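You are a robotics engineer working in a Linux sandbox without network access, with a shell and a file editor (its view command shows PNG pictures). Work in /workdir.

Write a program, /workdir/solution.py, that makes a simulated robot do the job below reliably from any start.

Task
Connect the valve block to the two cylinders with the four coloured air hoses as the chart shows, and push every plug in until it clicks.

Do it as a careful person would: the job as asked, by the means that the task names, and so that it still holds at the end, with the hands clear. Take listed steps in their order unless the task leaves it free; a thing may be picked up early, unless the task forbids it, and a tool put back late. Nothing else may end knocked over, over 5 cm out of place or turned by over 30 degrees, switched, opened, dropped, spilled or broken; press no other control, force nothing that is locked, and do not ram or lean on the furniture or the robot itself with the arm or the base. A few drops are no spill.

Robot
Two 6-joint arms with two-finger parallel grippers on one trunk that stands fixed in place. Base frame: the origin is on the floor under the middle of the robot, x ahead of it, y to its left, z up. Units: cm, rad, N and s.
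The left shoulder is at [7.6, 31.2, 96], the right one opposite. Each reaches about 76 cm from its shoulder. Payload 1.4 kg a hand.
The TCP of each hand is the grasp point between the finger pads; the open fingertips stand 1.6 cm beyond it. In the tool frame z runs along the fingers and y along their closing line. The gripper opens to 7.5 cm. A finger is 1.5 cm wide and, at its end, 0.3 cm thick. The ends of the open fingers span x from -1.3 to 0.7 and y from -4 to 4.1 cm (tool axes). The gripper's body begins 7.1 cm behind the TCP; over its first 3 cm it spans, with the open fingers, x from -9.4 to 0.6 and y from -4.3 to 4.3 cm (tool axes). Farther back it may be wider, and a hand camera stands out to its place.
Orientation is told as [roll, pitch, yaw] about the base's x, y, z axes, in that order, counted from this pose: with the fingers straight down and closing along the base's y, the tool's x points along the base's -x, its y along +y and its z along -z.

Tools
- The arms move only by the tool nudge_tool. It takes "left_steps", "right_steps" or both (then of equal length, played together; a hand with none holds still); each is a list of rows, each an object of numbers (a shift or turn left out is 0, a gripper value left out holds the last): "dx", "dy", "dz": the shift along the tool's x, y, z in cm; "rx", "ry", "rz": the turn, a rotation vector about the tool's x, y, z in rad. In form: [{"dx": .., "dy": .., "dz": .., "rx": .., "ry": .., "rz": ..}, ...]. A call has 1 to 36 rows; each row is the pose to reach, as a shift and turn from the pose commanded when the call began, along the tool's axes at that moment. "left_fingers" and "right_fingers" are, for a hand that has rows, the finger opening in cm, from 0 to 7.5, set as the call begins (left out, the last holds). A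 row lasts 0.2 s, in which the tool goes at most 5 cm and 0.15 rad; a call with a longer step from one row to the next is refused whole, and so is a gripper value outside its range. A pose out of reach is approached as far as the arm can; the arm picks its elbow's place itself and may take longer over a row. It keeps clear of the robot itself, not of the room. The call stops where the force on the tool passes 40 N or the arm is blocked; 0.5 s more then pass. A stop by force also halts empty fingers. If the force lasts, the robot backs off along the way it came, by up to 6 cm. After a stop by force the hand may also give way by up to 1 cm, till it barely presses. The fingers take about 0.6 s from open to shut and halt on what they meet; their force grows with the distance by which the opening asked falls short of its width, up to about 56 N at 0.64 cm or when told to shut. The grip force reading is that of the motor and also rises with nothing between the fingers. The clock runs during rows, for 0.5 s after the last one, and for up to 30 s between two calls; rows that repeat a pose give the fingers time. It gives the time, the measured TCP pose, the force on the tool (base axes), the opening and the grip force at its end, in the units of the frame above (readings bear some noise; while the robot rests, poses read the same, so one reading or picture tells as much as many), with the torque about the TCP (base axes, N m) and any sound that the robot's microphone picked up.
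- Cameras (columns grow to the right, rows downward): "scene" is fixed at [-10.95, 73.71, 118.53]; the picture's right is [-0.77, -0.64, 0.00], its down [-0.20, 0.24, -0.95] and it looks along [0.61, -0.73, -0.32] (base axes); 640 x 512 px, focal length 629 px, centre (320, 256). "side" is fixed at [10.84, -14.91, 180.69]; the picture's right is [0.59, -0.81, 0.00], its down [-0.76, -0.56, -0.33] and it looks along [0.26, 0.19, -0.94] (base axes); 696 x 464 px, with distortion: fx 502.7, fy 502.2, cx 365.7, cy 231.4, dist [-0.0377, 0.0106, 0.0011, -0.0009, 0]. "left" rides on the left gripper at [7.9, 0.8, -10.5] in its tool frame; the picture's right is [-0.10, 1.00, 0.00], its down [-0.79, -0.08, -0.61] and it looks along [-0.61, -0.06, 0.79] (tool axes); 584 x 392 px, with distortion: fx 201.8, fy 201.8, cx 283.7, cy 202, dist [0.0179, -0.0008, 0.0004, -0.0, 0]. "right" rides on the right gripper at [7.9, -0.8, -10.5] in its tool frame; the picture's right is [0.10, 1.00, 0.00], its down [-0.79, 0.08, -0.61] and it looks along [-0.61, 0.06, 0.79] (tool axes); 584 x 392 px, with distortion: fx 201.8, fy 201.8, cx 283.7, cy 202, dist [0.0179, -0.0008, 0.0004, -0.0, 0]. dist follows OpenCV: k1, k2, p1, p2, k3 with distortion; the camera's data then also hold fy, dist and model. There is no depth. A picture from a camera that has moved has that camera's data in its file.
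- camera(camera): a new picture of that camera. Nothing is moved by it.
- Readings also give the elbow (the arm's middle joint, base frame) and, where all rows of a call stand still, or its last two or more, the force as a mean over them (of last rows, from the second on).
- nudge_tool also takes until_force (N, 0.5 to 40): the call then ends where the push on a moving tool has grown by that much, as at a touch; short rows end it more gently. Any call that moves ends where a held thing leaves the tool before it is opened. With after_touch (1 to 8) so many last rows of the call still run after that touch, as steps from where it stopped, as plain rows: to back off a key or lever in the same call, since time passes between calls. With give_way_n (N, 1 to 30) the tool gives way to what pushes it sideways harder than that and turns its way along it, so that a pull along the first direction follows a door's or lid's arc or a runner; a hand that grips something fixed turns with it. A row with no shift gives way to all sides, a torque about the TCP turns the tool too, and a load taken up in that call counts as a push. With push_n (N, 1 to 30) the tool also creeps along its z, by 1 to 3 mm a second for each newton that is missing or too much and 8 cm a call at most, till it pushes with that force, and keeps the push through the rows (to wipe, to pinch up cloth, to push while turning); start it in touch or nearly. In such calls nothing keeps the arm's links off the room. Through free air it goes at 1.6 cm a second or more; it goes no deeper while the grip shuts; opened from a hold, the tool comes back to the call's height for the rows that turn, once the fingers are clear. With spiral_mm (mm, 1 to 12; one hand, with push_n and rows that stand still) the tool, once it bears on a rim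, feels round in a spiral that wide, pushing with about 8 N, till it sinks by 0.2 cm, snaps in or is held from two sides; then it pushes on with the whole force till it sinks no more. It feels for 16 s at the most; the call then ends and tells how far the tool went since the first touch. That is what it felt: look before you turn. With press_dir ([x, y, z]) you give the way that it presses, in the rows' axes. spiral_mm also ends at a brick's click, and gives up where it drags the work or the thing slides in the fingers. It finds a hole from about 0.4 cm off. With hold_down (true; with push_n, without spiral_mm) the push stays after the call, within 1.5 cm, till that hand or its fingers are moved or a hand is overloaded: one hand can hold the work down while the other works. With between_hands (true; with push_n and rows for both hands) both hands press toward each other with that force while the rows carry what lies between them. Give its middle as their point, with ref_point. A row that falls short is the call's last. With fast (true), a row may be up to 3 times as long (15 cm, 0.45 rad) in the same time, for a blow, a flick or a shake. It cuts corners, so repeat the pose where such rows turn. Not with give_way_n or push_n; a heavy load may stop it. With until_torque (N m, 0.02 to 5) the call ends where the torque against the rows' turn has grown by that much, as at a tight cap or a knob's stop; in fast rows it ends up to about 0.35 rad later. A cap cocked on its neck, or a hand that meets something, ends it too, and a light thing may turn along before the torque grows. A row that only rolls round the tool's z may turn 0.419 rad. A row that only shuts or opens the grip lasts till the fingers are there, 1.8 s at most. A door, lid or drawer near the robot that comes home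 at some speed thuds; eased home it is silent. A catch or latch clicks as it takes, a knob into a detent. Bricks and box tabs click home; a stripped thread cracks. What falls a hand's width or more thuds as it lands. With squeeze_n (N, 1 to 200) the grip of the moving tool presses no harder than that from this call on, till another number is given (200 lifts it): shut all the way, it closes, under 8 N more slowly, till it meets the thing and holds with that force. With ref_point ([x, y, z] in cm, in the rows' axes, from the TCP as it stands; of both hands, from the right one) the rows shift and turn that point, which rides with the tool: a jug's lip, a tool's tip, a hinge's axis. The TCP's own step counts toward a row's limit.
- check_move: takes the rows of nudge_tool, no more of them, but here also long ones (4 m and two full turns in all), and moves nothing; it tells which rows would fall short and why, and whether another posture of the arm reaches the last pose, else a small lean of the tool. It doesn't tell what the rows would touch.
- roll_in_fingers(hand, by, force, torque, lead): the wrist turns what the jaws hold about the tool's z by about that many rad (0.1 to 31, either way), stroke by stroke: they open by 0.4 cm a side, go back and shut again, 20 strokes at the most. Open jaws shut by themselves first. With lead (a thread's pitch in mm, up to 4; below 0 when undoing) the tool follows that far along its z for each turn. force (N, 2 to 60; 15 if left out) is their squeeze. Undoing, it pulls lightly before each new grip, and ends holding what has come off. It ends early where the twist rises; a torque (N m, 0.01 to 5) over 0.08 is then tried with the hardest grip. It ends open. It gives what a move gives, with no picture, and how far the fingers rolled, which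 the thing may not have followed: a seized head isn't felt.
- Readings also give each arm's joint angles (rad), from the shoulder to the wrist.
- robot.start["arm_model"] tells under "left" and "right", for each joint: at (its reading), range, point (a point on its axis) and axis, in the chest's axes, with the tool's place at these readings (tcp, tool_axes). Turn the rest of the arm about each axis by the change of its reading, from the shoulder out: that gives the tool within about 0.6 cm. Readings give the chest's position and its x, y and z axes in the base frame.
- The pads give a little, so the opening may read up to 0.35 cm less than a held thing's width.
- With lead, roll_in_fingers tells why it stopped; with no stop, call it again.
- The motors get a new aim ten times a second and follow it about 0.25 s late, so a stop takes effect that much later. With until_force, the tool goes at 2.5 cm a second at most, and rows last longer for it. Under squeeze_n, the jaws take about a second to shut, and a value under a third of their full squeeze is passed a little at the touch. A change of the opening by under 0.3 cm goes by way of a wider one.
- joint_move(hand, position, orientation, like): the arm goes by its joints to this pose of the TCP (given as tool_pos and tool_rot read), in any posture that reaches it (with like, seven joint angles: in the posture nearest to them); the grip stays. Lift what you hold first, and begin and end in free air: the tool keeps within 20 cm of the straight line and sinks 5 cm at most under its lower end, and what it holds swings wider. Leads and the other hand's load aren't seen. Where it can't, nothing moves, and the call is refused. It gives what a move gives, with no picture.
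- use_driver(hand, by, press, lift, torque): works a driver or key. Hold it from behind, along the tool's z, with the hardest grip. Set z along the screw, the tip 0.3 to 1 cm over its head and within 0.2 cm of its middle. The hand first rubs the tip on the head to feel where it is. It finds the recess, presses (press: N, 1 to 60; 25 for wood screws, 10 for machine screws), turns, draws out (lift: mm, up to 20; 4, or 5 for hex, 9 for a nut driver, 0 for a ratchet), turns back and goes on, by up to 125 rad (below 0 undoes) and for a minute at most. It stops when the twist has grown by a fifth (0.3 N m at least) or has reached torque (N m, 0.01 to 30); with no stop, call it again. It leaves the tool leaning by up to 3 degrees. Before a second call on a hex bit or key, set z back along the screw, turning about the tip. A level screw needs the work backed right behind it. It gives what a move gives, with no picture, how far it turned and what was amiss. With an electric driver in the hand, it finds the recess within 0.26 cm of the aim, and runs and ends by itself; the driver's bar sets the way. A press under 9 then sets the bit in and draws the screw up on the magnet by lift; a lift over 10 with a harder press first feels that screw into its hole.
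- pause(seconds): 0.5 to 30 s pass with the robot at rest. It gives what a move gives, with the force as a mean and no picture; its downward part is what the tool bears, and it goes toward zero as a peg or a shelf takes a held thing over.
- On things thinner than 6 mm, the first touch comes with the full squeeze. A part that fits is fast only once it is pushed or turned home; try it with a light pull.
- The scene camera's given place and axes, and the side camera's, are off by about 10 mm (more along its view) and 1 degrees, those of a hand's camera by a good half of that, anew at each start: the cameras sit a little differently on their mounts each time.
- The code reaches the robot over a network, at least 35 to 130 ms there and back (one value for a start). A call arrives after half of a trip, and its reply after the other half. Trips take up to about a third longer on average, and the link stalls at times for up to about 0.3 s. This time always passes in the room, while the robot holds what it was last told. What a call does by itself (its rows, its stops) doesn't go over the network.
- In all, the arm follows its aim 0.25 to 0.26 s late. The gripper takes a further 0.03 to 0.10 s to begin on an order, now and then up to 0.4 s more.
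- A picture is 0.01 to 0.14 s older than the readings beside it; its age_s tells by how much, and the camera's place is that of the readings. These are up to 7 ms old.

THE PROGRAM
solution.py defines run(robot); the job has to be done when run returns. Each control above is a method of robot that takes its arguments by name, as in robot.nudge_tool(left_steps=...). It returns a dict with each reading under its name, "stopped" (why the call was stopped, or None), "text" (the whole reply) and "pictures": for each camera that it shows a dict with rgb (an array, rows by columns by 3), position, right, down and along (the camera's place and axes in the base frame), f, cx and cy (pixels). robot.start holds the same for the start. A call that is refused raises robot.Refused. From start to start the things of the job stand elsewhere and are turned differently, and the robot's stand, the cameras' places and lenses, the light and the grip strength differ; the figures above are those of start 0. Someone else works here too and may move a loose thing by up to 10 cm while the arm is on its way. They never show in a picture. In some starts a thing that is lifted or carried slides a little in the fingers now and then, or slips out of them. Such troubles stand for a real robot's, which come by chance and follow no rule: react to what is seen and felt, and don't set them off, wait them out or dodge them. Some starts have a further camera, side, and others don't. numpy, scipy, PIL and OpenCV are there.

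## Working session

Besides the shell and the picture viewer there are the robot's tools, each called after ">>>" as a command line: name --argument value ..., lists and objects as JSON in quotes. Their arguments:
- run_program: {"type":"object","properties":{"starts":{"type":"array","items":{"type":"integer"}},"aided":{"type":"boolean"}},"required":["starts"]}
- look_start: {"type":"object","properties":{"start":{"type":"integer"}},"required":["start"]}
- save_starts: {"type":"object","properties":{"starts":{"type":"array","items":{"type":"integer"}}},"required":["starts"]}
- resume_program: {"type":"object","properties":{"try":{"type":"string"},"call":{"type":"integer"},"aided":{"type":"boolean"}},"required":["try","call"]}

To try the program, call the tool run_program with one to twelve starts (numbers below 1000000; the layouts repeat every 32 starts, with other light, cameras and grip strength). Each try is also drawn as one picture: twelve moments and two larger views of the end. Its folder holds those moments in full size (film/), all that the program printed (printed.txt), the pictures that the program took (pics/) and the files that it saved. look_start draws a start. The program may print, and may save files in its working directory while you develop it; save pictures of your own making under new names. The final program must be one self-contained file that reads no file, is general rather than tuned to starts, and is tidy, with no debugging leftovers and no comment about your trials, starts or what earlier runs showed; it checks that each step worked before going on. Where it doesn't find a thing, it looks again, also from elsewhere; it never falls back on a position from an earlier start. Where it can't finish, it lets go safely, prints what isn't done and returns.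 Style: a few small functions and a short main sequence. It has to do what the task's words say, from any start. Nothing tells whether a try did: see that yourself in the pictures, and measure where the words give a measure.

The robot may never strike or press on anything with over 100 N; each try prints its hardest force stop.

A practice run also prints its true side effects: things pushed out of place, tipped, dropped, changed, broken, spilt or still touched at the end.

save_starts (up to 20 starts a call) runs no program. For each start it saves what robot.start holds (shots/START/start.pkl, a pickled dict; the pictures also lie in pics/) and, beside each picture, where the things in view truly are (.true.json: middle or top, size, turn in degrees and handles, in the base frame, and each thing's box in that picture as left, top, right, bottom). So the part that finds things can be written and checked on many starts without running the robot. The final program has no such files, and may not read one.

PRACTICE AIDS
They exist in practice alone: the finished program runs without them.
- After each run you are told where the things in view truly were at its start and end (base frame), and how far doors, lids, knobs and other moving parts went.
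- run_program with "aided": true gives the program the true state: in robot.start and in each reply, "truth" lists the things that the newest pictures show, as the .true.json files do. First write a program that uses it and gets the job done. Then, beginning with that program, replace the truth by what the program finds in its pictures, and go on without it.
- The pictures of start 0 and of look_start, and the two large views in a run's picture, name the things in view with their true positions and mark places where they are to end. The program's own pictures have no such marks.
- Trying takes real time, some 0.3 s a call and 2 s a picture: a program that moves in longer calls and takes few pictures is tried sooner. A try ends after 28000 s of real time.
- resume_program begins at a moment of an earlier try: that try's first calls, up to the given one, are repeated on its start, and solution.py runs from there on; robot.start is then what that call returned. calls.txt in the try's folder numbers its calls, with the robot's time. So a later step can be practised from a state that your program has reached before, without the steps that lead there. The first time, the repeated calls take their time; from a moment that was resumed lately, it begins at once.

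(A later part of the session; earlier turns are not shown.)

View /workdir/dev/out/a.png

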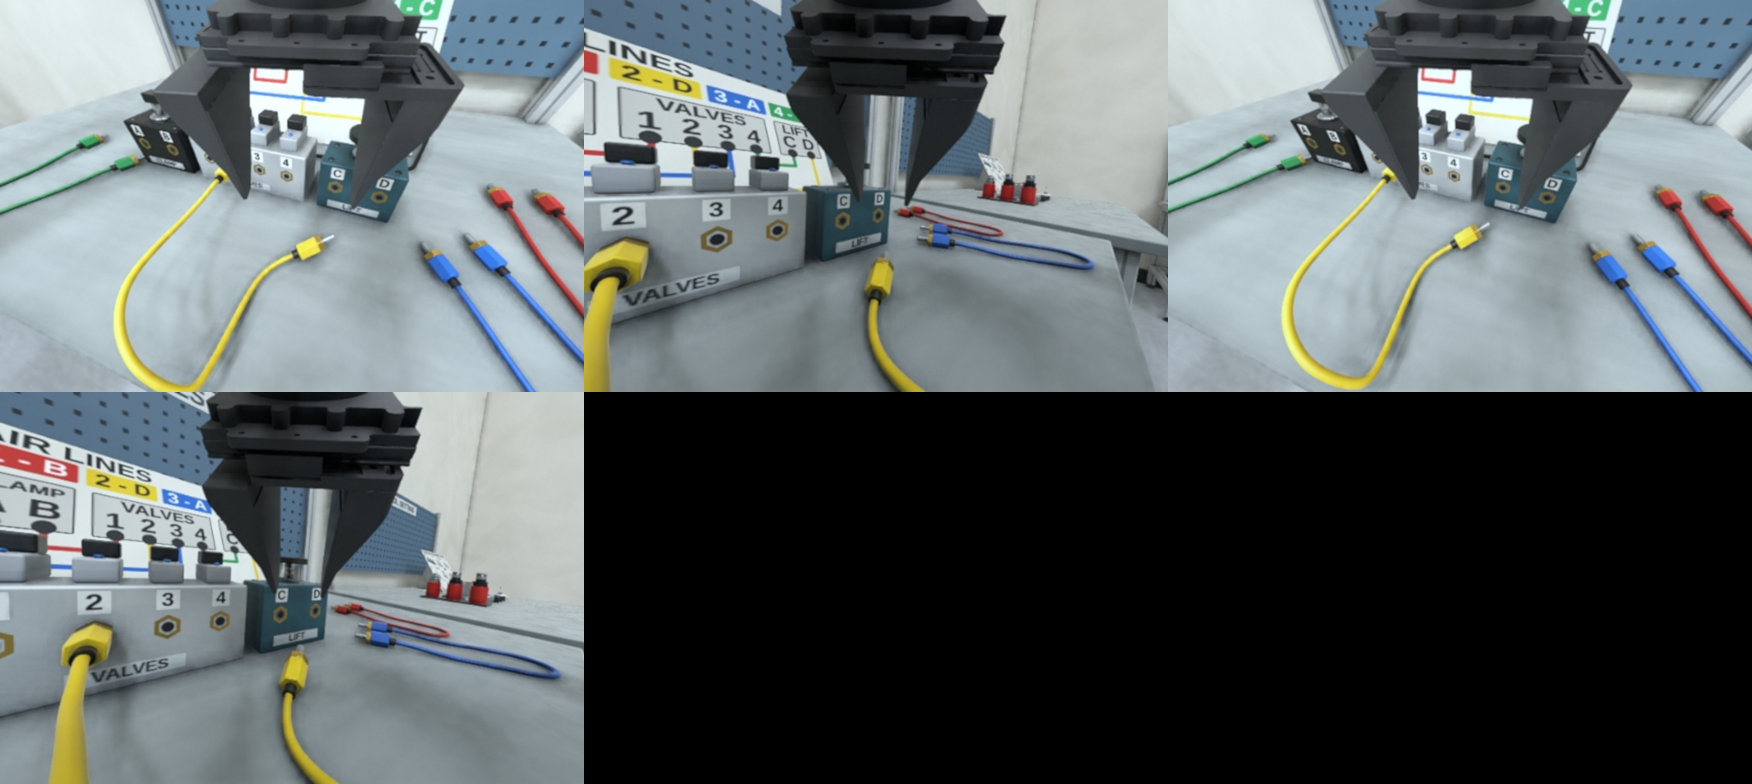

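```bash
cd /workdir && ls && cat dev/build.sh && wc -l dev/src/*.py && cat dev/src/4_job.py
```

```text
__pycache__
dev
pics
runs
shots
solution.py
start0
#!/bin/bash
cd /workdir/dev/src; cat 1_base.py 2_plug.py 3_arm.py 4_job.py > ../main.py
if [ "$1" = final ]; then cp ../main.py /workdir/solution.py; else cat ../main.py 9_trace.py > /workdir/solution.py; fi
python3 -m py_compile /workdir/solution.py
  325 dev/src/1_base.py
  193 dev/src/2_plug.py
  265 dev/src/3_arm.py
  636 dev/src/4_job.py
   90 dev/src/9_trace.py
 1509 total
# ---------------------------------------------------------------- planning

Plan = namedtuple('Plan', 'arm plug grip port')  # with no port, the plug is only laid elsewhere
OPENING, WIDE = 3.1, 4.8  # the fingers' opening between two plugs, and where there is room
DANGLE = 9  # how far to the side the other plug of a lifted hose comes down
LEANS = 0.3, 0.45, 0.6, 0.15, 0, 0.75, -0.2
TURNS = 0, 0.4, -0.4, 0.7, -0.7, np.pi, np.pi + 0.5, np.pi - 0.5
# least x, greatest x, y of the middle, half the width, height
OBSTACLES = [(-99, 99, 0, 99, -0.2),  # the table
             (-0.3, 6.5, 0, 21.4, 8.4), (0.3, 6.5, 0, 19.5, 13),  # the block and its controls
             (16, 45, 0, 26, 8), (20, 45, 0, 26, 29)]  # the chart


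class Job:
    """The arms, each hose's ports, the ports that are done, where hoses were last seen and where grips failed."""

    def __init__(self, robot):
        readings = dict(robot.start)
        self.arms = [Arm(robot, name, readings) for name in ('left', 'right')]
        self.arms[0].other, self.arms[1].other = self.arms[::-1]
        self.wiring, self.seated, self.seen, self.failed = {}, [], {}, []
        self.picture, self.lifts = None, dict.fromkeys(COLOURS, 0)

    def open_ports(self, colour):
        """The hose's empty ports, the valve's first."""
        return [port for port in self.wiring[colour] if port not in self.seated]

    def overlap(self, points):
        """How deep the points lie in the table, the block, the chart or a seated plug."""
        boxes = OBSTACLES + [(-3.1, 0, PORTS[port], 1.0, 5.4) for port in self.seated]
        boxes += [(-6, 0, PORTS[port], 0.5, 4.8) for port in self.seated]
        x, y, z = points.T
        return max(np.min([x - x0, x1 - x, half - abs(y - middle), top - z], axis=0).max()
                   for x0, x1, middle, half, top in boxes)

    def fits(self, arm, T, slack=0.0, opening=OPENING):
        """Whether the arm reaches this pose without its hand touching anything."""
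        return self.overlap(apply(T, hand_hull(opening))) < slack and arm.reaches(T)

    def can_take(self, arm, plug, grip, slack=0.0):
        """Whether the hand fits there, and has not just failed there twice."""
        T = above(plug, PLUG_Z) @ grip
        failures = sum(np.linalg.norm(gap(T, tried) * [1, 1, 1, 4, 4, 4]) < 1.2 for tried in self.failed)
        return failures < 2 and self.fits(arm, T, slack)


def hand_hull(opening):
    """Points that fill the fingers, the room between them, the gripper's body and the camera."""
    z = np.linspace(1.2, -6.5, 14)
    front, thick = np.interp(-z, (-1.2, 3.5, 5.5), (-0.5, -4.8, -9.2)), np.interp(-z, (-1.2, 2, 5), (0.3, 0.7, 2.1))
    fingers = [np.c_[0.7 + a * (front - 0.7), b * (opening / 2 + thick), z]
               for a in np.linspace(0, 1, 5) for b in np.linspace(-1, 1, 7)]
    body = [(x, y, -7) for x in (-9.4, -5, 0.8) for y in (-4.5, -2, 0, 2, 4.5)]
    camera = [(x, y, z) for x, z in ((6.2, -9.2), (9.6, -9.2), (10.5, -12.5)) for y in (-3, -1, 1, 3)]
    return np.concatenate(fingers + [body, camera])


def grip_for(lean, turn=0.0, back=0.1, aside=0.0):
    """The hand's pose in a plug's frame."""
    return frame(turn=(0, 0, turn)) @ hand_pose((-back - 0.6 * lean, aside, 0.7), 0, lean)


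def port_pose(port, depth=1.6, offset=(0, 0)):
    """A plug's pose on a port's axis with its tip that deep."""
    return frame((depth - PLUG_TIP, PORTS[port] + offset[0], PORT_Z + offset[1]))


def levelled(T):
    """A pose without its roll."""
    return posed(T[:3, 3], heading(T), pitch(T))


def next_plug(job, colour, plugs):
    """The plug that belongs in the hose's next port: the left leg goes into the left port."""
    ports = job.open_ports(colour)
    if len(plugs) < 2:
        return plugs
    ahead = plugs[0][:3, 0] + plugs[1][:3, 0]
    left_first = sorted(plugs, key=lambda plug: np.cross(apply(plug, (-10, 0, 0)), ahead)[2])
    return [left_first[PORTS[ports[0]] < PORTS[ports[1]]]]


def nearest_first(job, place):
    """The arms, beginning with the one on a place's side."""
    return sorted(job.arms, key=lambda arm: -arm.side * (place[1] + arm.x[1]))


def reaches_port(arm, port, grip):
    return arm.reaches(port_pose(port) @ grip) and arm.reaches(port_pose(port, -4) @ grip)


def plan_insertion(job, port, plugs):
    """A grip with which one arm takes a plug from the table straight into the port."""
    grips = [grip_for(lean, 0, back, aside)
             for aside, back, lean in product((0, 0.3, -0.3), (0.1, 0.4), (0.65, 0.75, 0.58))]
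    grips += [grip_for(lean, 0, 0.2) for lean in (0.85, 0.95)]
    for plug, slack, arm, grip in product(plugs, (-0.15, 0.15), nearest_first(job, (0, PORTS[port])), grips):
        if job.can_take(arm, plug, grip, slack) and reaches_port(arm, port, grip):
            return Plan(arm, plug, grip, port)


def plan_move(job, plugs):
    """Any grip on a plug's body, to lay it in a better place."""
    for turn, lean, plug in product(TURNS, LEANS, plugs):
        for arm in nearest_first(job, plug[:2, 3]):
            if job.can_take(arm, plug, grip_for(lean, turn)):
                return Plan(arm, plug, grip_for(lean, turn), None)


def tug_spots(job, colour, plugs):
    """For each stretch of a hose: how ill it suits the fingers, its pose, and how far ahead its plug is."""
    pic, taken = job.picture, [PORTS[port] for port in job.wiring[colour] if port in job.seated]
    wishes = [(plug, plug @ frame((-4.5, 0, 0))) for plug in plugs]
    for point in hose_points(pic, colour):
        cost, ahead = abs(point[0, 3] + 14), 13
        if wishes:
            plug, wish = min(wishes, key=lambda pair: distance(pair[1], point))
            point = point @ frame(turn=(0, 0, np.pi * (gap(point, plug)[0] < 0)))
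            cost = distance(wish, point) + abs(gap(plug, point)[1]) + abs(gap(point, plug)[1])
            ahead = distance(plug, point)
        seated_leg = point[0, 3] > -14 and any(abs(point[1, 3] - y) < 3 for y in taken)
        if ahead > 3.4:
            yield cost + 60 * clutter(pic, pic.others[None], point, 0.9) + 5 * seated_leg, point, ahead


def plan_tug(job, colour, plugs):
    """A grip on a free stretch of the hose itself: as near to a plug as may be."""
    options = [(cost + 5 * abs(turn), point @ frame((ahead, 0, 0.4)), ahead, turn)
               for cost, point, ahead in tug_spots(job, colour, plugs) for turn in TURNS[:6]]
    for (_, plug, ahead, turn), lean in product(sorted(options, key=lambda option: option[0]), LEANS[:5]):
        grip = hand_pose((-ahead, 0, 0.5), turn, lean)
        for arm in nearest_first(job, plug[:2, 3]):
            if job.can_take(arm, plug, grip):
                return Plan(arm, plug, grip, None)


def plan_step(job, colour, plugs, attempt):
    """What to do next with a hose: plug it in if possible, else lay it down better.

    Each attempt puts up with a little more of the other hoses beside the plug, and a plug that
    escapes three times in a row is pulled elsewhere by its hose.
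    """
    ports, wanted = job.open_ports(colour), next_plug(job, colour, plugs)
    if len(job.failed) % 4 == 3 and (plan := plan_tug(job, colour, plugs)):
        return plan

    def clear(some):
        return [plug for plug in some if len(ports) == 1 or crowding(job.picture, plug) < limit]
    for limit in 0.03 * attempt + np.array([0.08, 0.2]):
        if plan := plan_insertion(job, ports[0], clear(wanted)) or plan_move(job, clear(plugs)):
            return plan
    return plan_tug(job, colour, plugs) or plan_insertion(job, ports[0], wanted) or plan_move(job, plugs)


def free_places(job, colour, target):
    """Poses for a plug on the table, beginning with those near a target and clear of the other hoses."""
    def cost(place):
        others = job.picture.others[colour]
        under, beside = clutter(job.picture, others, place, 0, 3.2), clutter(job.picture, others, place, 3.2, 9)
        off = np.hypot(*(place[:2, 3] - target)) + 8 * abs(heading(place))
        return off + 60 * under + 80 * beside * (abs(target[1]) > 22)
    offsets = product((0, -3, 4, 8), np.arange(-12, 12.1, 1.5), (0, -0.5, 0.5, -1.1, 1.1, -1.7, 1.7))
    places = [posed((target[0] + dx, target[1] + dy, PLUG_Z + 0.2), yaw) for dx, dy, yaw in offsets]
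    room = ring(4, 1, 6) * [1, 2, 1]
    places = [place for place in places if abs(place[1, 3]) < 50 and job.overlap(apply(place, room)) < 0]
    return sorted(places, key=cost)


def rest_place(job, colour, arm, grip, target):
    """A free spot from where a hand can take the plug into its port, and where the hose does not spring away."""
    ports, ends = job.open_ports(colour), [PORTS[port] for port in job.wiring[colour]]
    takers = [taker for taker in job.arms if reaches_port(taker, ports[0], grip_for(0.75))]
    if len(ports) == 1:
        span = 2 * PORTS[ports[0]] - sum(ends)
        target = -3.2 - 0.2 * abs(span), PORTS[ports[0]] - 0.37 * span
    elif not target:
        target = (-4, 31 * arm.side) if arm in takers else (-8, np.mean(ends))
    for picky, place in product((True, False), free_places(job, colour, target)):
        if (place @ grip)[0, 3] > -19 and job.fits(arm, place @ grip):
            if not picky or any(job.fits(taker, place @ grip_for(0.65)) for taker in takers):
                return place
    here = arm.pose() @ inv(grip)
    return posed((*here[:2, 3], PLUG_Z + 0.2), heading(here))


# ---------------------------------------------------------------- finding the plugs

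def free_plugs(job, pic, colour):
    """The plugs of this colour that lie on the table in the picture, the surest first."""
    found, elsewhere = [], [port_pose(port) for port in job.wiring[colour] if port in job.seated]
    elsewhere += [arm.pose() @ arm.held for arm in job.arms if arm.held is not None]
    for spot in thick_spots(pic, colour):
        sight = unit(spot - pic.pose[:3, 3])
        if all(np.linalg.norm(np.cross(plug[:3, 3] - spot, sight)) > 1.6 for plug in elsewhere):
            error, plug = fit_spot(pic, colour, spot)
            if error < 0.3:
                found.append((error, levelled(plug)))
    plugs = [plug for _, plug in sorted(found, key=lambda f: f[0])]
    distinct = [plug for k, plug in enumerate(plugs) if all(distance(plug, surer) > 1.7 for surer in plugs[:k])]
    return distinct[:len(job.open_ports(colour))]


def view(job, place, height, arms=None):
    """Brings a camera over a place and takes a picture, if either arm can."""
    for back, lean in ((3, 0.15), (8, 0.4), (15, 0.65)):
        for arm in arms or sorted(nearest_first(job, place), key=lambda arm: arm.parked):
            yaw = arm.bearing(place) / 2
            T = posed((*place[:2], 0), yaw) @ hand_pose((-back, 0, height), 0, lean)
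            if job.fits(arm, T, opening=7.5):
                arm.travel(T, fingers=7.5)
                return arm.look()


def study(job, colour):
    """Views the place where a hose was seen from up to three sides: the picture with the most free plugs, and those."""
    place, best = job.seen.pop(colour), (None, [])
    for offset, height in (((0, 0), 13), ((-4, 3), 15), ((3, -3), 17)):
        pic = view(job, place + offset, height)
        plugs = free_plugs(job, pic, colour) if pic else []
        if len(plugs) > len(best[1]):
            best = pic, plugs
            place = job.seen[colour] = np.mean([plug[:2, 3] for plug in plugs], axis=0)
        if len(plugs) == len(job.open_ports(colour)):
            break
    return best


def locate(job, colour):
    """A close picture of a hose and its free plugs. It begins where they were last seen, then searches the table."""
    last = job.seen.get(colour, np.zeros(2))
    places = sorted(product((-18, -6, 10), (-38, -20, 0, 20, 38)), key=lambda place: np.hypot(*(last - place)))
    hose = []
    for k, place in enumerate([None] + places):
        if place:
            pic = view(job, place, 19)
            note_hoses(job, pic, [colour])
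            hose = max(hose, hose_points(pic, colour) if pic else [], key=len)
        if colour in job.seen:
            pic, plugs = study(job, colour)
            if plugs:
                return pic, plugs
        if k >= 6 and len(hose) > 12:
            break
    return view(job, np.median([T[:2, 3] for T in hose], axis=0), 16) if hose else None, []


def note_hoses(job, pic, colours):
    """Remembers where a picture shows free plugs of these colours."""
    for colour in colours if pic else ():
        plugs = free_plugs(job, pic, colour)
        if plugs:
            job.seen[colour] = np.mean([plug[:2, 3] for plug in plugs], axis=0)


def refind(pic, colour, plug, turning):
    """The plug's pose from a close picture: as before where it is partly hidden, None where it is gone."""
    error, T = fit_outline(pic, colour, inv(pic.pose) @ plug, np.r_[1, 1, 0.7, turning * np.array([0.2, 0.15, 0.3])])
    if error < 0.42:
        return levelled(pic.pose @ T)
    return plug if error < 0.7 else None


# ---------------------------------------------------------------- handling

def lever(grip):
    """How far from the plug's middle a grip lies."""
    return np.linalg.norm(grip[:2, 3])


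def stance(job, plan, plug):
    """The hand's pose for a plug that is now seen better; it leans as planned where the block demands that."""
    options = [above(posed(plug[:3, 3], heading(plug), tilt), PLUG_Z) @ plan.grip
               for tilt in np.linspace(pitch(plug), max(pitch(plug), pitch(plan.plug)), 4)]
    return next((T for T in options if job.fits(plan.arm, T, 0.15)), options[-1])


def close_in(job, colour, plan):
    """Lowers the open hand towards the plug, keeping it in view; gives its pose unless it is gone or barred."""
    arm, plug = plan.arm, plan.plug
    for rise, turning in ((8, 1), (4, 1), (1.5, 0)):
        T = frame(rise * ((0, 0, 1) - plug[:3, 0] / 4)) @ stance(job, plan, plug)
        arrived = (arm.travel if rise == 8 else arm.go)(T, fingers=OPENING)
        plug = refind(arm.look(), colour, plug, turning) if arrived else None
        if plug is None or not job.fits(arm, stance(job, plan, plug), 0.45):
            return None
        if rise == 4 and abs(pitch(plug)) < 0.08:
            plug = posed(plug[:3, 3], heading(plug))
    return plug


def take(job, colour, plan):
    """Grips the plug or its hose as planned; tells whether it is held."""
    arm, plug, grip, port = plan
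    widths = (1.5, 2.2) if lever(grip) < 1.5 else (0.15, 0.8)
    if lever(grip) < 1.5:
        plug = close_in(job, colour, plan)
    elif not arm.travel(above(plug @ grip, 6), fingers=OPENING):
< truncated lines 316-322 >
....plug, PLUG_Z) @ grip)
    let_go(arm)
    return False


def unrolled(held):
    """A plug's pose in the hand without its roll, which does not matter to a port."""
    ahead = unit(held[:3, 0])
    up = unit(np.cross(ahead, (0, 1, 0)))
    T = frame(held[:3, 3])
    T[:3, :3] = np.c_[ahead, np.cross(up, ahead), up]
    return T


def measure_held(arm, colour, fresh=False):
    """Updates the held plug's pose in the hand from a new picture; gives that picture unless the plug is gone."""
    pic, eye = arm.look(), arm.eye()
    if arm.get('grip_width') < 1.4:
        return None
    if fresh:
        arm.held = unrolled(np.diag([1, 0, 1, 1]) @ arm.held)
    spread, start = np.array([0.7, 0.15, 0.5, 0.1, 0.008, 0.008]), inv(eye) @ arm.held
    score, T = fit_edges(pic, start, spread)
    if fresh or score < 0.33 or np.linalg.norm(pic.pixels(T[:3, 3]) - pic.pixels(start[:3, 3])) > 2:
        slid, tipped = (fit_outline(pic, colour, start, np.r_[spread[:4], tilt, 0.002])[1] for tilt in (0.002, 0.15))
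        start = slid if fresh or abs(gap(start, tipped)[4]) < 0.12 else tipped
        fits = [fit_edges(pic, start @ frame(turn=(roll, 0, 0)), spread) for roll in (0, np.pi / 6)]
        score, T = max([(score, T)] + fits, key=lambda fit: fit[0])
    if score > 0.27 and np.linalg.norm((eye @ T)[:3, 3]) < 2.8:
        arm.held = unrolled(eye @ T)
        return pic


def let_go(arm, opening=OPENING):
    """Opens the fingers and draws the hand up; in front of the block it also draws it back."""
    arm.held = None
    arm.follow([arm.aim] * 3, fingers=opening)
    T = arm.pose()
    back = 3 if T[0, 3] < 0 else 0
    arm.go(frame((-back / 6, 0, 4)) @ T, above(frame((-back, 0, 4)) @ T))
    if np.linalg.norm(arm.get('force')) > 15:
        shed_hose(arm)


def shed_hose(arm):
    """Tips the camera's stalk down and leads it towards the block, so that a hose that has caught on it slides off."""
    y = arm.pose()[1, 3]
    arm.go(aloft(arm, 2, y, 17.5, 0.8), aloft(arm, 6, y, 20, 1.1), aloft(arm, 7, y, 30, 1.3), step=1.5)


def aloft(arm, x, y, z, lean):
    """A pose of the hand above a place, turned or drawn in as far as the arm's reach demands."""
    options = [hand_pose((x, y + pull * np.sign(30 * arm.side - y), z), arm.bearing((x, y)) * turn, lean)
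               for pull in (0, 3, 6, 9, 12) for turn in (0, 0.3, 0.6, 1)]
    return next((T for T in options if arm.reaches(T)), options[-1])


def draw_out(job, plan):
    """Draws the held plug backwards along the table, from under whatever lies over it; a snag ends that early."""
    arm, plug, grip, _ = plan
    for length in (3.5, 2) if lever(grip) < 1.5 else (9, 6, 3):
        T = frame(-length * plug[:3, 0] * (1, 1, 0) + (0, 0, 0.8)) @ arm.pose()
        if T[0, 3] > -20 and job.fits(arm, T, 0.2):
            arm.go(T, step=0.5, until_force=18)
            return


def carry(arm, there):
    """Brings the hand to a pose, low over the table where the block allows it."""
    here = arm.pose()
    height = 20 if max(here[0, 3], there[0, 3]) > 0 else 11 if distance(here, there) > 10 else 7
    arm.go(above(here, 7), above(here, height), above(there, height), there, step=2.5)


def swing(arm, there, landing):
    """Lifts the whole hose over the others by its plug, and lowers it at y = `landing` on the way to a pose."""
    x, y = arm.pose()[:2, 3]
    rising = [aloft(arm, min(x, 10), y, 30, 1.2), aloft(arm, min(x, 6), y, 51, 1.75), aloft(arm, -5, y, 51, 1.75)]
    arm.go(above(arm.pose(), 8), *rising)
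    over = aloft(arm, -5, landing, 51, 1.75)
    arm.go(over, step=2.5)
    arm.go(*[over] * 4, aloft(arm, -5, landing, 40, 1.75), step=1.5)
    arm.go(aloft(arm, -5, landing, 32, 1.4), aloft(arm, -7, (landing + there[1, 3]) / 2, 20, 1.0), there, step=2.5)


def lay_down(job, colour, arm, grip, target):
    """Lays the held plug on a free spot. A hose held far from its plug stays low, or the plug's weight kinks it."""
    there = rest_place(job, colour, arm, grip, target) @ grip
    if lever(grip) < 6:
        if len(job.open_ports(colour)) == 2 and grip[1, 1] > 0:
            swing(arm, above(there, 6), there[1, 3])
        else:
            carry(arm, above(there, 6))
        arm.go(there, step=0.5, until_force=18)
    elif max(arm.pose()[0, 3], there[0, 3]) < -1:
        arm.go(above(arm.pose(), 6), above(there, 6), there, step=0.5, until_force=18)
    job.seen[colour] = (arm.pose() @ inv(grip))[:2, 3]


# ---------------------------------------------------------------- plugging in

def bring_to_port(job, colour, arm, port):
    """Brings the held plug in front of its port; tells whether the other plug lies on the side of its own port.

    The hose is lowered anew where that plug has come down under the valves' plugs or too far out. Right under
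    the held one it makes the hose stand up in a loop that catches on the camera, which is put up with last.
    """
    there = port_pose(port, -4.5, (0, 1)) @ inv(arm.held)
    span = sum(PORTS[other] - PORTS[port] for other in job.open_ports(colour))
    if not span:
        carry(arm, there)
        return True
    side, wanted = np.sign(span), min(abs(span), 12.5)
    landing = wanted - DANGLE
    for _ in range(2):
        swing(arm, above(there, 12), PORTS[port] + side * landing)
        others = free_plugs(job, arm.look(), colour)
        arm.go(there, step=2)
        others = others or free_plugs(job, arm.look(), colour)
        job.seen[colour] = others[0][:2, 3] if others else np.array([-7, PORTS[port]])
        spread = side * (job.seen[colour][1] - PORTS[port])
        if spread < -3 or 0.56 * wanted < spread < 1.5 * wanted:
            break
        landing += np.clip(wanted - spread, -3, 2)
    job.lifts[colour] += 1
    return spread > (2 if job.lifts[colour] <= 2 else -3)


def push(arm, *strokes):
    """Moves the held plug through poses, each with a force to press with; tells whether nothing blocked the hand."""
    path, offset = [arm.aim], arm.to_read(strokes[0][0] @ inv(arm.held)) @ arm.held @ inv(strokes[0][0])
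    for k, (goal, force) in enumerate(strokes):
        T = arm.strained(offset @ goal @ inv(arm.held), np.array(force, float))
        path += between(path[-1], T, 3 if k else 0.35, 0.13)
    return arm.follow(path[1:])


def tip_in_port(arm, pic, port):
    """The held plug's tip relative to the port's mouth; None if there is no picture that shows the plug."""
    if pic:
        return apply(pic.tool @ arm.held, (PLUG_TIP, 0, 0)) - (0, PORTS[port], PORT_Z)


def line_up(job, colour, arm, port, offset):
    """Creeps up to the port's mouth in steps that all lead forward, so that the joints' friction stays the same.

    The last step is repeated while the hose's pull keeps the hand off its aim. It gives up where
    the plug has slid so far in the fingers that they would meet the block.
    """
    for depth in (-2.8, -2.0, -1.3, -0.8) + (-0.45,) * 8:
        goal = port_pose(port, depth, offset)
        arm.go(goal @ inv(arm.held), step=0.6)
        if depth in (-2.8, -1.3):
            if not measure_held(arm, colour) or not job.fits(arm, port_pose(port) @ inv(arm.held), 0.7, 1.9):
                return False
        if depth > -0.5 and distance(arm.pose() @ arm.held, goal) < 0.25:
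            break
    return True


def press_home(arm, colour, port):
    """Pushes ever harder and rocks the plug more, for as long as it sits in the hole; tells whether it clicked.

    The plug shows poorly in the hand's shadow, so it is measured anew only after a push that may have shifted it.
    """
    for top, rock in ((22, 0), (24, 0.08), (27, 0.14)):
        tip = tip_in_port(arm, measure_held(arm, colour) if rock else arm.look(), port)
        if tip is None or tip[0] < 0.45 and (rock or np.linalg.norm(tip[1:]) > 0.3):
            break
        tilts = rock * np.sin(np.linspace(0, 3 * np.pi, 13 if rock else 3))
        strokes = [(0, force) for force in (4, 10, 15, top - 3)] + [(tilt, top) for tilt in tilts] + [(0, 10), (0, 1)]
        home, mouth = port_pose(port, 1.2, tip[1:]), np.array([2.8, 0, 0])
        push(arm, *[(home @ hinge(mouth, (0, tilt, 0)), (force, 0, 0)) for tilt, force in strokes])
        if arm.clicked:
            break
    return arm.clicked


def feel_for_hole(arm, port, dy, dz):
    """Sets the tip on the port and stirs it, pressing lightly; tells whether nothing blocked the hand."""
    angles = np.arange(10) * 2 * np.pi / 5
    stir = [(port_pose(port, 0.4, (dy, 0)), (4, 1.5 * np.sin(a), 1.5 * np.cos(a))) for a in angles]
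    settle = [(port_pose(port, 0.8, (dy, 0)), (force, 0, 0)) for force in (5, 5, 1)]
    return push(arm, (port_pose(port, 1.0, (dy, dz)), (0, 0, 0)), *stir, *settle)


def back_off(arm, colour, port):
    """Pulls the plug lightly away from the port; tells whether it came, or is fast there after all."""
    push(arm, (port_pose(port, -3.6), (0, 0, 0)))
    tip = tip_in_port(arm, measure_held(arm, colour), port)
    fast = tip is not None and tip[0] > 1.2
    if fast:
        push(arm, (port_pose(port), (0, 0, 0)))
    return not fast


def plug_in(job, colour, arm, port):
    """Feels for the hole, then pushes the plug home; tells whether it is seated.

    A tip that meets the rim slides downwards as the wrist gives way, so it is aimed above the hole.
    """
    for dy, dz in ((0, 0.3), (0, 0.55), (0, -0.1), (0.25, 0.3), (-0.25, 0.3)):
        if not line_up(job, colour, arm, port, (dy, dz)):
            break
        unblocked = feel_for_hole(arm, port, dy, dz)
        if arm.clicked or unblocked and press_home(arm, colour, port) or not back_off(arm, colour, port):
            return True
        if not unblocked:
            break
    return False


# ---------------------------------------------------------------- the job

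def deliver(job, colour, plan, target=None):
    """Puts the held plug into its port, or else on the table, and lets go of it."""
    arm, plug, grip, port = plan
    arm.clicked = seated = False
    try:
        draw_out(job, plan)
        seated = port and bring_to_port(job, colour, arm, port) and plug_in(job, colour, arm, port)
        if not seated:
            lay_down(job, colour, arm, grip, target)
        job.failed = job.failed + [plug @ grip] if lever(grip) > 1.5 else []
    except Mishap:
        job.failed.append(above(plug, PLUG_Z) @ grip)
        job.seen[colour] = arm.pose()[:2, 3]
    if seated or port and arm.clicked:
        job.seated.append(port)
    let_go(arm, WIDE if port not in job.seated and job.fits(arm, arm.pose(), 0.15, WIDE) else OPENING)


def set_aside(job, colour, lower):
    """Lifts a loose hose off the one that lies under it at the place `lower`, and lays it down beside that one."""
    job.seen.setdefault(colour, lower)
    job.picture, plugs = locate(job, colour)
    outer_first = sorted(plugs, key=lambda plug: -abs(plug[1, 3]))
    clear = [plug for plug in outer_first if crowding(job.picture, plug) < 0.08]
    plan = plan_move(job, clear) or plan_move(job, outer_first)
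    if plan and take(job, colour, plan):
        outer = len(plugs) == 2 and plan.plug is outer_first[0]
        deliver(job, colour, plan, (-4, np.sign(lower[1]) * ((42 if abs(lower[1]) < 37 else 24) + 6 * outer)))


def connect(job, colour):
    """Works on one hose until both its plugs are seated."""
    job.failed, unseen = [], 0
    loose = 2 * [other for other in COLOURS if other != colour and len(job.open_ports(other)) == 2]
    for attempt in range(16):
        if not job.open_ports(colour):
            return
        job.picture, plugs = locate(job, colour)
        unseen = 0 if plugs else unseen + 1
        if not job.picture or unseen > 2:
            return
        upper = next((other for other in loose if plugs and lies_across(job.picture, other, colour)), None)
        if upper:
            loose.remove(upper)
            set_aside(job, upper, job.seen[colour])
            continue
        plan = plan_step(job, colour, plugs, attempt)
        if not plan:
            return
        if take(job, colour, plan):
            deliver(job, colour, plan)


def read_chart(arm):
    """Views the chart from several places until it is read; gives each colour's two ports."""
    for x, y, z in ((3, 0, 24), (0, 8, 26), (5, -6, 22), (-4, 0, 28), (6, 12, 24)):
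        arm.travel(aloft(arm, x, y * arm.side, z, 1.1), fingers=7.5)
        wiring = read_wiring(arm.look())
        if wiring:
            return wiring
    raise Unfinished('the chart could not be read')


def depth_seen(pic, colour, port):
    """How much deeper than home a plug is seen in a port: -inf if the port shows empty, None if it is hidden."""
    if any(mark[1] == PORTS[port] and mark[2] == PORT_Z for mark in match_marks(pic, inv(pic.pose), 0.5)[0]):
        return -np.inf
    error, T = fit_outline(pic, colour, inv(pic.pose) @ port_pose(port), np.array([0.5, 0.01, 0.01, 0.3, 0.002, 0.002]))
    off = gap(port_pose(port), pic.pose @ T)
    if error < 0.4 and np.linalg.norm(off[1:3]) < 0.4:
        return off[0]


def inspect(job):
    """Looks at the seated plugs, and counts a port as open again whose plug is seen to have come out."""
    depths = {(colour, port): [] for colour, ports in job.wiring.items() for port in ports if port in job.seated}
    for y in (10, -10, 0, 18, -18, 6, -6):
        doubtful = [key for key, seen in depths.items() if max(seen, default=-1) < -0.6]
        if any(abs(PORTS[port] - y) < 12 for _, port in doubtful) and (pic := view(job, (0, y), 18)):
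            for colour, port in doubtful:
                if (depth := depth_seen(pic, colour, port)) is not None:
                    depths[colour, port].append(depth)
    for (_, port), seen in depths.items():
        if max(seen, default=0) < -0.6:
            job.seated.remove(port)


def survey(job):
    """Each arm finds the block and looks over its side of the table; the first one reads the chart."""
    for arm in job.arms:
        calibrate(arm)
        job.wiring = job.wiring or read_chart(arm)
        pic = view(job, (0, 32 * arm.side), 20, [arm])
        note_hoses(job, pic, [colour for colour in COLOURS if colour not in job.seen])


def withdraw(job):
    """Lets go of whatever is still held and takes both hands clear of the work."""
    for arm in job.arms:
        if arm.held is not None:
            let_go(arm)
        arm.park()


def run(robot):
    job = Job(robot)
    try:
        survey(job)
        for _ in range(3):
            for colour in sorted(COLOURS, key=lambda colour: -np.ptp([PORTS[port] for port in job.wiring[colour]])):
                connect(job, colour)
            inspect(job)
            if len(job.seated) == len(PORTS):
                break
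    except (Unfinished, robot.Refused) as reason:
        print('Stopped:', reason)
    withdraw(job)
    missing = [port for port in PORTS if port not in job.seated]
    print('Not connected: port ' + ', '.join(missing) if missing else 'All eight plugs clicked home.')
```

```bash
cd /workdir && cat dev/src/1_base.py
```

```text
"""Plugs the four air hoses into the valve block and the two cylinders as the chart shows.

Each arm finds the block with its hand camera and learns its own errors from the block's markings.
Then, hose by hose, a plug is picked up, measured in the fingers, lined up with its port and pushed
until it clicks. The widest hoses come first, so that the short ones end on top.

Places are in the block's frame, in cm: the origin lies on the table under the middle of the valve
block's face, x points into that face and y to the left. A plug's frame lies in the middle of its
hexagonal body, with x towards its tip.
"""
from collections import Counter, namedtuple
from functools import cached_property
from itertools import groupby, product

import cv2
import numpy as np
from scipy.spatial.transform import Rotation

TABLE = 74.0
PORT_Z = 4.5
PORTS = {'A': 18.8, 'B': 13.2, '1': 6.3, '2': 2.1, '3': -2.1, '4': -6.3, 'C': -13.2, 'D': -18.8}  # y on the face
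HUES = {'red': (1, 14), 'yellow': (54, 14), 'green': (140, 25), 'blue': (221, 13), 'brass': (38, 14)}  # middle, width
COLOURS = ('red', 'yellow', 'green', 'blue')
PLUG_Z = 0.9  # height of the axis of a plug that lies on the table
PLUG_TIP = 3.4
DOWN = np.diag([-1.0, 1.0, -1.0])  # the tool's axes with the fingers straight down


class Unfinished(Exception):
    """The job cannot go on."""


class Mishap(Exception):
    """What a hand holds has left its fingers, or is caught somewhere."""


# ---------------------------------------------------------------- geometry

def spin(turn):
    return cv2.Rodrigues(np.asarray(turn, float))[0]


def frame(pos=(0, 0, 0), turn=(0, 0, 0)):
    """A pose as a 4 by 4 matrix, from a place and a rotation vector."""
    T = np.eye(4)
    T[:3, :3], T[:3, 3] = spin(turn), pos
    return T


def inv(T):
    back = np.eye(4)
    back[:3, :3], back[:3, 3] = T[:3, :3].T, -T[:3, 3] @ T[:3, :3]
    return back


def apply(T, points):
    return np.asarray(points, float) @ T[:3, :3].T + T[:3, 3]


def shift(x):
    return frame(x[:3], x[3:6])


def gap(A, B):
    """The shift and turn from pose A to pose B, in A's axes."""
    D = inv(A) @ B
    return np.r_[D[:3, 3], Rotation.from_matrix(D[:3, :3]).as_rotvec()]


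def between(A, B, step, turn):
    """Poses on the straight way from A to B, at most `step` and `turn` apart; the last one is B."""
    d = gap(A, B)
    n = int(np.ceil(max(np.linalg.norm(d[:3]) / step, np.linalg.norm(d[3:]) / turn, 0.5)))
    return [A @ shift(d * k / n) for k in range(1, n + 1)]


def hinge(point, turn):
    """A turn about an axis through a point."""
    T = frame(turn=turn)
    T[:3, 3] = point - T[:3, :3] @ point
    return T


def heading(T):
    return np.arctan2(T[1, 0], T[0, 0])


def pitch(T):
    return np.arcsin(T[2, 0])


def distance(A, B):
    return np.linalg.norm(A[:3, 3] - B[:3, 3])


def posed(pos, yaw, tilt=0.0):
    """A pose whose x axis heads towards `yaw` and rises by `tilt`."""
    return frame(pos, (0, 0, yaw)) @ frame(turn=(0, -tilt, 0))


def hand_pose(pos, yaw, lean):
    """The fingers point down, leaning by `lean` towards the direction `yaw`."""
    T = posed(pos, yaw, lean)
    T[:3, :3] = T[:3, :3] @ DOWN
    return T


def unit(v):
    return v / (np.linalg.norm(v, axis=-1, keepdims=True) + 1e-9)


def solve(residual, n, steps=6, eps=1e-3, trust=None):
    """Least squares over n unknowns that are scaled to a prior of mean 0 and spread 1.

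    With `trust`, the residual comes in rows, and those much longer than 1 lose their weight.
    """
    z = np.zeros(n)
    for _ in range(steps):
        r = residual(z)
        weights = 1 if trust is None else (trust / np.sqrt(1 + (r ** 2).sum(1)))[:, None]
        J = np.array([(weights * (residual(z + d) - r)).ravel() / eps for d in np.eye(n) * eps]).T
        information = J.T @ J + np.eye(n)
        step = np.linalg.solve(information, J.T @ (weights * r).ravel() + z)
        z = z - step
        if abs(step).max() < 0.01:
            break
    return z, information


# ---------------------------------------------------------------- pictures

class Picture:
    """A white-balanced picture with its lens; `pose` is the camera's place in the block's frame."""

    def __init__(self, raw):
        self.K = np.array([[raw['f'], 0, raw['cx']], [0, raw.get('fy', raw['f']), raw['cy']], [0, 0, 1.0]])
        self.dist = np.array(raw.get('dist', np.zeros(5)), float)
        rgb = raw['rgb'].astype(np.float32)
        grey = rgb.mean(2)
        neutral = (np.ptp(rgb, axis=2) < 0.3 * grey) & (grey > np.percentile(grey, 40))
        self.rgb = rgb / np.median(rgb[neutral], axis=0)
        u, _, v = np.linalg.svd(np.array([raw['right'], raw['down'], raw['along']], float).T)
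        self.read = frame(raw['position'])
        self.read[:3, :3] = u @ v
        self.pose, self.tool, self.marks = None, None, 0

    def pixels(self, points):
        """Projects points given in the camera's frame."""
        x, y = np.moveaxis(points[..., :2] / np.maximum(points[..., 2:], 1e-3), -1, 0)
        k1, k2, p1, p2, k3 = self.dist
        r = np.minimum(x * x + y * y, 6)
        g = 1 + r * (k1 + r * (k2 + r * k3))
        u = x * g + 2 * p1 * x * y + p2 * (r + 2 * x * x)
        v = y * g + p1 * (r + 2 * y * y) + 2 * p2 * x * y
        return np.stack([u, v], -1) * self.K.diagonal()[:2] + self.K[:2, 2]

    def on_plane(self, pixels, z):
        """Where the pixels' rays meet the level plane at height z, and at which depth."""
        rays = cv2.undistortPoints(np.array(pixels, float).reshape(-1, 1, 2), self.K, self.dist)[:, 0]
        rays = np.c_[rays, np.ones(len(rays))] @ self.pose[:3, :3].T
        depth = (z - self.pose[2, 3]) / np.minimum(rays[:, 2], -1e-3)
        return self.pose[:3, 3] + rays * depth[:, None], depth

    def sample(self, points, image=None):
        """The picture's values at a two-dimensional array of points given in the camera's frame."""
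        return pick_up(self.rgb if image is None else image, self.pixels(points))

    @cached_property
    def maps(self):
        """For each hose colour, brass and black: its share in each pixel."""
        rgb = cv2.GaussianBlur(self.rgb, (0, 0), 0.5)
        top, chroma = rgb.max(2), np.ptp(rgb, axis=2)
        hue = cv2.cvtColor(rgb, cv2.COLOR_RGB2HSV)[..., 0]
        vivid = np.clip((chroma / (top + 0.08) - 0.3) / 0.1, 0, 1)
        maps = {'black': np.clip((0.5 - top) / 0.15, 0, 1) * np.clip((0.2 - chroma) / 0.08, 0, 1)}
        for name, (middle, width) in HUES.items():
            like = np.clip((width - abs((hue - middle + 180) % 360 - 180)) / 4 + 0.5, 0, 1)
            peak = cv2.dilate(like * vivid * chroma, np.ones((5, 5), np.uint8))
            share = np.clip(2 * chroma / np.maximum(peak, 0.1) - 0.5, 0, 1)
            maps[name] = like * share * np.clip(peak / 0.1 - 0.5, 0, 1)
        return maps

    @cached_property
    def others(self):
        """For each hose colour: where the other hoses show. For None: where any hose does."""
        return {own: cv2.dilate(np.max([self.maps[name] for name in COLOURS if name != own], axis=0), np.ones((3, 3)))
                for own in (*COLOURS, None)}


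def pick_up(image, pixels, how=cv2.INTER_LINEAR):
    """An image's values at a two-dimensional array of pixel positions."""
    return cv2.remap(image, pixels.astype(np.float32), None, how)


# ---------------------------------------------------------------- the block's face

# name, y of the middle, half the width, width of the lettering, colour
BODIES = (('CLAMP', 16, 5.0, 4.2, (0.27, 0.27, 0.27)),
          ('VALVES', 0, 8.9, 4.5, (1.0, 1.0, 1.0)),
          ('LIFT', -16, 5.0, 2.5, (0.33, 0.58, 0.64)))
# y, z, half the width and half the height of the ports, their labels and pieces of the name plates
MARKS = ([(y, PORT_Z, 1.2, 1.2) for y in PORTS.values()] + [(y, PORT_Z + 2.3, 1.1, 1.1) for y in PORTS.values()]
         + [(body[1] + d, PORT_Z - 3.2, 1.3, 0.9) for body in BODIES for d in (-2.8, 0, 2.8)])


def lettering(text, width, height):
    """The ink of a text that fills so many pixels."""
    ink = np.zeros((120, 100 * len(text)), np.uint8)
    cv2.putText(ink, text, (10, 100), cv2.FONT_HERSHEY_SIMPLEX, 3, 255, 12)
    u, v, w, h = cv2.boundingRect(ink)
    return cv2.resize(ink[v:v + h, u:u + w], (width, height), interpolation=cv2.INTER_AREA)


def draw_face(scale, n=40):
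    """The front of the valve block and the cylinders, at `scale` pixels a cm."""
    image = np.full((round(9.5 * n), 44 * n, 3), 0.85, np.float32)

    def at(y, z):
        return int(round((22 - y) * n - 0.5)), int(round((8.5 - z) * n - 0.5))

    def plate(y, z, w, h, colour):
        cv2.rectangle(image, at(y + w / 2, z + h / 2), at(y - w / 2, z - h / 2), colour, -1)

    def write(text, y, z, w, h):
        ink, (u, v) = lettering(text, round(w * n), round(h * n)), at(y + w / 2, z + h / 2)
        image[v:v + ink.shape[0], u:u + ink.shape[1]] *= 1 - 0.8 * ink[..., None] / 255

    for name, y, half, width, colour in BODIES:
        plate(y, 4, 2 * half, 8, colour)
        plate(y, PORT_Z - 3.15, 7, 1.35, (1.25,) * 3)
        write(name, y, PORT_Z - 3.15, width, 0.85)
    for name, y in PORTS.items():
        plate(y, PORT_Z + 2.3, 1.7, 1.7, (1.3,) * 3)
        write(name, y, PORT_Z + 2.3, 0.75 if name.isdigit() else 1.0, 1.1)
        nut = [at(y + 1.1 * np.sin(a), PORT_Z + 1.1 * np.cos(a)) for a in np.arange(6) * np.pi / 3]
        cv2.fillPoly(image, [np.array(nut)], (1.0, 0.78, 0.36))
        cv2.circle(image, at(y, PORT_Z), round(0.6 * n), (1.0 if name.isdigit() else 0.6,) * 3, -1)
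        cv2.circle(image, at(y, PORT_Z), round(0.42 * n), (0.22,) * 3, -1)
    return cv2.resize(image, (44 * scale, round(9.5 * scale)), interpolation=cv2.INTER_AREA)


FACE = cv2.GaussianBlur(draw_face(10), (0, 0), 0.8)


def face_grid(scale, margin_y, margin_z):
    """The point on the face's plane for each pixel of its drawing, with a margin round it."""
    y = 22 + margin_y - (np.arange(round((44 + 2 * margin_y) * scale)) + 0.5) / scale
    z = 8.5 + margin_z - (np.arange(round((9.5 + 2 * margin_z) * scale)) + 0.5) / scale
    Y, Z = np.meshgrid(y, z)
    return np.stack([0 * Y, Y, Z], -1)


def search_face(pic):
    """The block's rough pose in the camera's frame, from a search over the table."""
    face, grid = cv2.GaussianBlur(draw_face(2), (0, 0), 0.5), face_grid(2, 20, 12)
    blurred, found = cv2.GaussianBlur(pic.rgb, (0, 0), 1.3), []
    for x, yaw, roll in product(np.arange(41, 66, 1.5), np.radians(range(-20, 21, 5)), np.radians(range(-6, 7, 3))):
        T = inv(pic.read) @ frame((x, 0, TABLE), (roll, 0, yaw))
        scores = cv2.matchTemplate(pic.sample(apply(T, grid), blurred), face, cv2.TM_CCOEFF_NORMED)
        _, score, _, (u, v) = cv2.minMaxLoc(scores)
        found.append((score, T @ frame((0, 20 - u / 2, 12 - v / 2))))
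    return max(found, key=lambda f: f[0])[1]


def summit(a, b, c):
    """Where the parabola through three values peaks, counted from the middle one."""
    return 0.5 * (a - c) / (a - 2 * b + c - 1e-9)


def match_marks(pic, T, reach):
    """The ports, labels and plates that show within `reach` of where T puts them, and their pixels."""
    n = round(10 * reach)
    flat = pic.sample(apply(T, face_grid(10, n / 10, n / 10)))
    marks, seen = [], []
    for y, z, w, h in MARKS:
        a, b, c, d = (round(10 * v) for v in (22 - y - w, 22 - y + w, 8.5 - z - h, 8.5 - z + h))
        scores = cv2.matchTemplate(flat[c:d + 2 * n, a:b + 2 * n], FACE[c:d, a:b], cv2.TM_CCOEFF_NORMED)
        _, score, _, (u, v) = cv2.minMaxLoc(scores)
        if score > 0.6 and 0 < u < 2 * n and 0 < v < 2 * n:
            du, dv = u + summit(*scores[v, u - 1:u + 2]) - n, v + summit(*scores[v - 1:v + 2, u]) - n
            marks.append((0, y, z))
            seen.append((0, y - du / 10, z - dv / 10))
    return np.reshape(marks, (-1, 3)), pic.pixels(apply(T, np.reshape(seen, (-1, 3))))


def track_face(pic, guess, spread, reaches):
    """The marks of the face that agree on one camera pose near the guess, and their pixels."""
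    def errors(z):
        return pic.pixels(apply(shift(z * spread) @ guess, marks)) - pixels
    z, spread = np.zeros(6), np.repeat(spread, 3)
    for reach in reaches:
        marks, pixels = match_marks(pic, shift(z * spread) @ guess, reach)
        if len(marks) < 4:
            return marks, pixels
        z, _ = solve(lambda z: errors(z) / (0.4 + reach / 2), 6, 15, trust=1.5)
    good = np.linalg.norm(errors(z), axis=1) < 1.3
    return marks[good], pixels[good]


# ---------------------------------------------------------------- the chart

def chart_rows(pic):
    """The colours of the thin upright lines on white, from left to right, along rows across the chart."""
    y, z = np.meshgrid(np.arange(40, -40, -0.2), np.arange(0, 30, 0.2))
    for slope in np.arange(-0.15, 0.16, 0.03):
        points = apply(inv(pic.pose), np.stack([20 + 0.4 * z, y, z + slope * y], -1))
        paper = cv2.morphologyEx(pic.sample(points).min(2), cv2.MORPH_CLOSE, np.ones((1, 9))) > 0.8
        shares = [np.full(y.shape, 0.3)] + [pic.sample(points, pic.maps[colour]) * paper for colour in COLOURS]
        for row in np.argmax(shares, axis=0):
            runs = [(COLOURS[k - 1], len(list(run))) for k, run in groupby(row) if k]
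            if all(width < 7 for _, width in runs):
                yield tuple(colour for colour, _ in runs)


def read_wiring(pic):
    """Each colour's two ports, or None if the picture leaves a doubt.

    The chart draws the ports in a row, in the order of the block, with a coloured line under each.
    """
    votes = Counter(row for row in chart_rows(pic) if sorted(row) == sorted(2 * COLOURS))
    (lines, count), (_, rival) = (votes.most_common(2) + [(None, 0)] * 2)[:2]
    if count >= 4 + 3 * rival:
        return {colour: sorted(port for port, line in zip(PORTS, lines) if line == colour) for colour in COLOURS}
```

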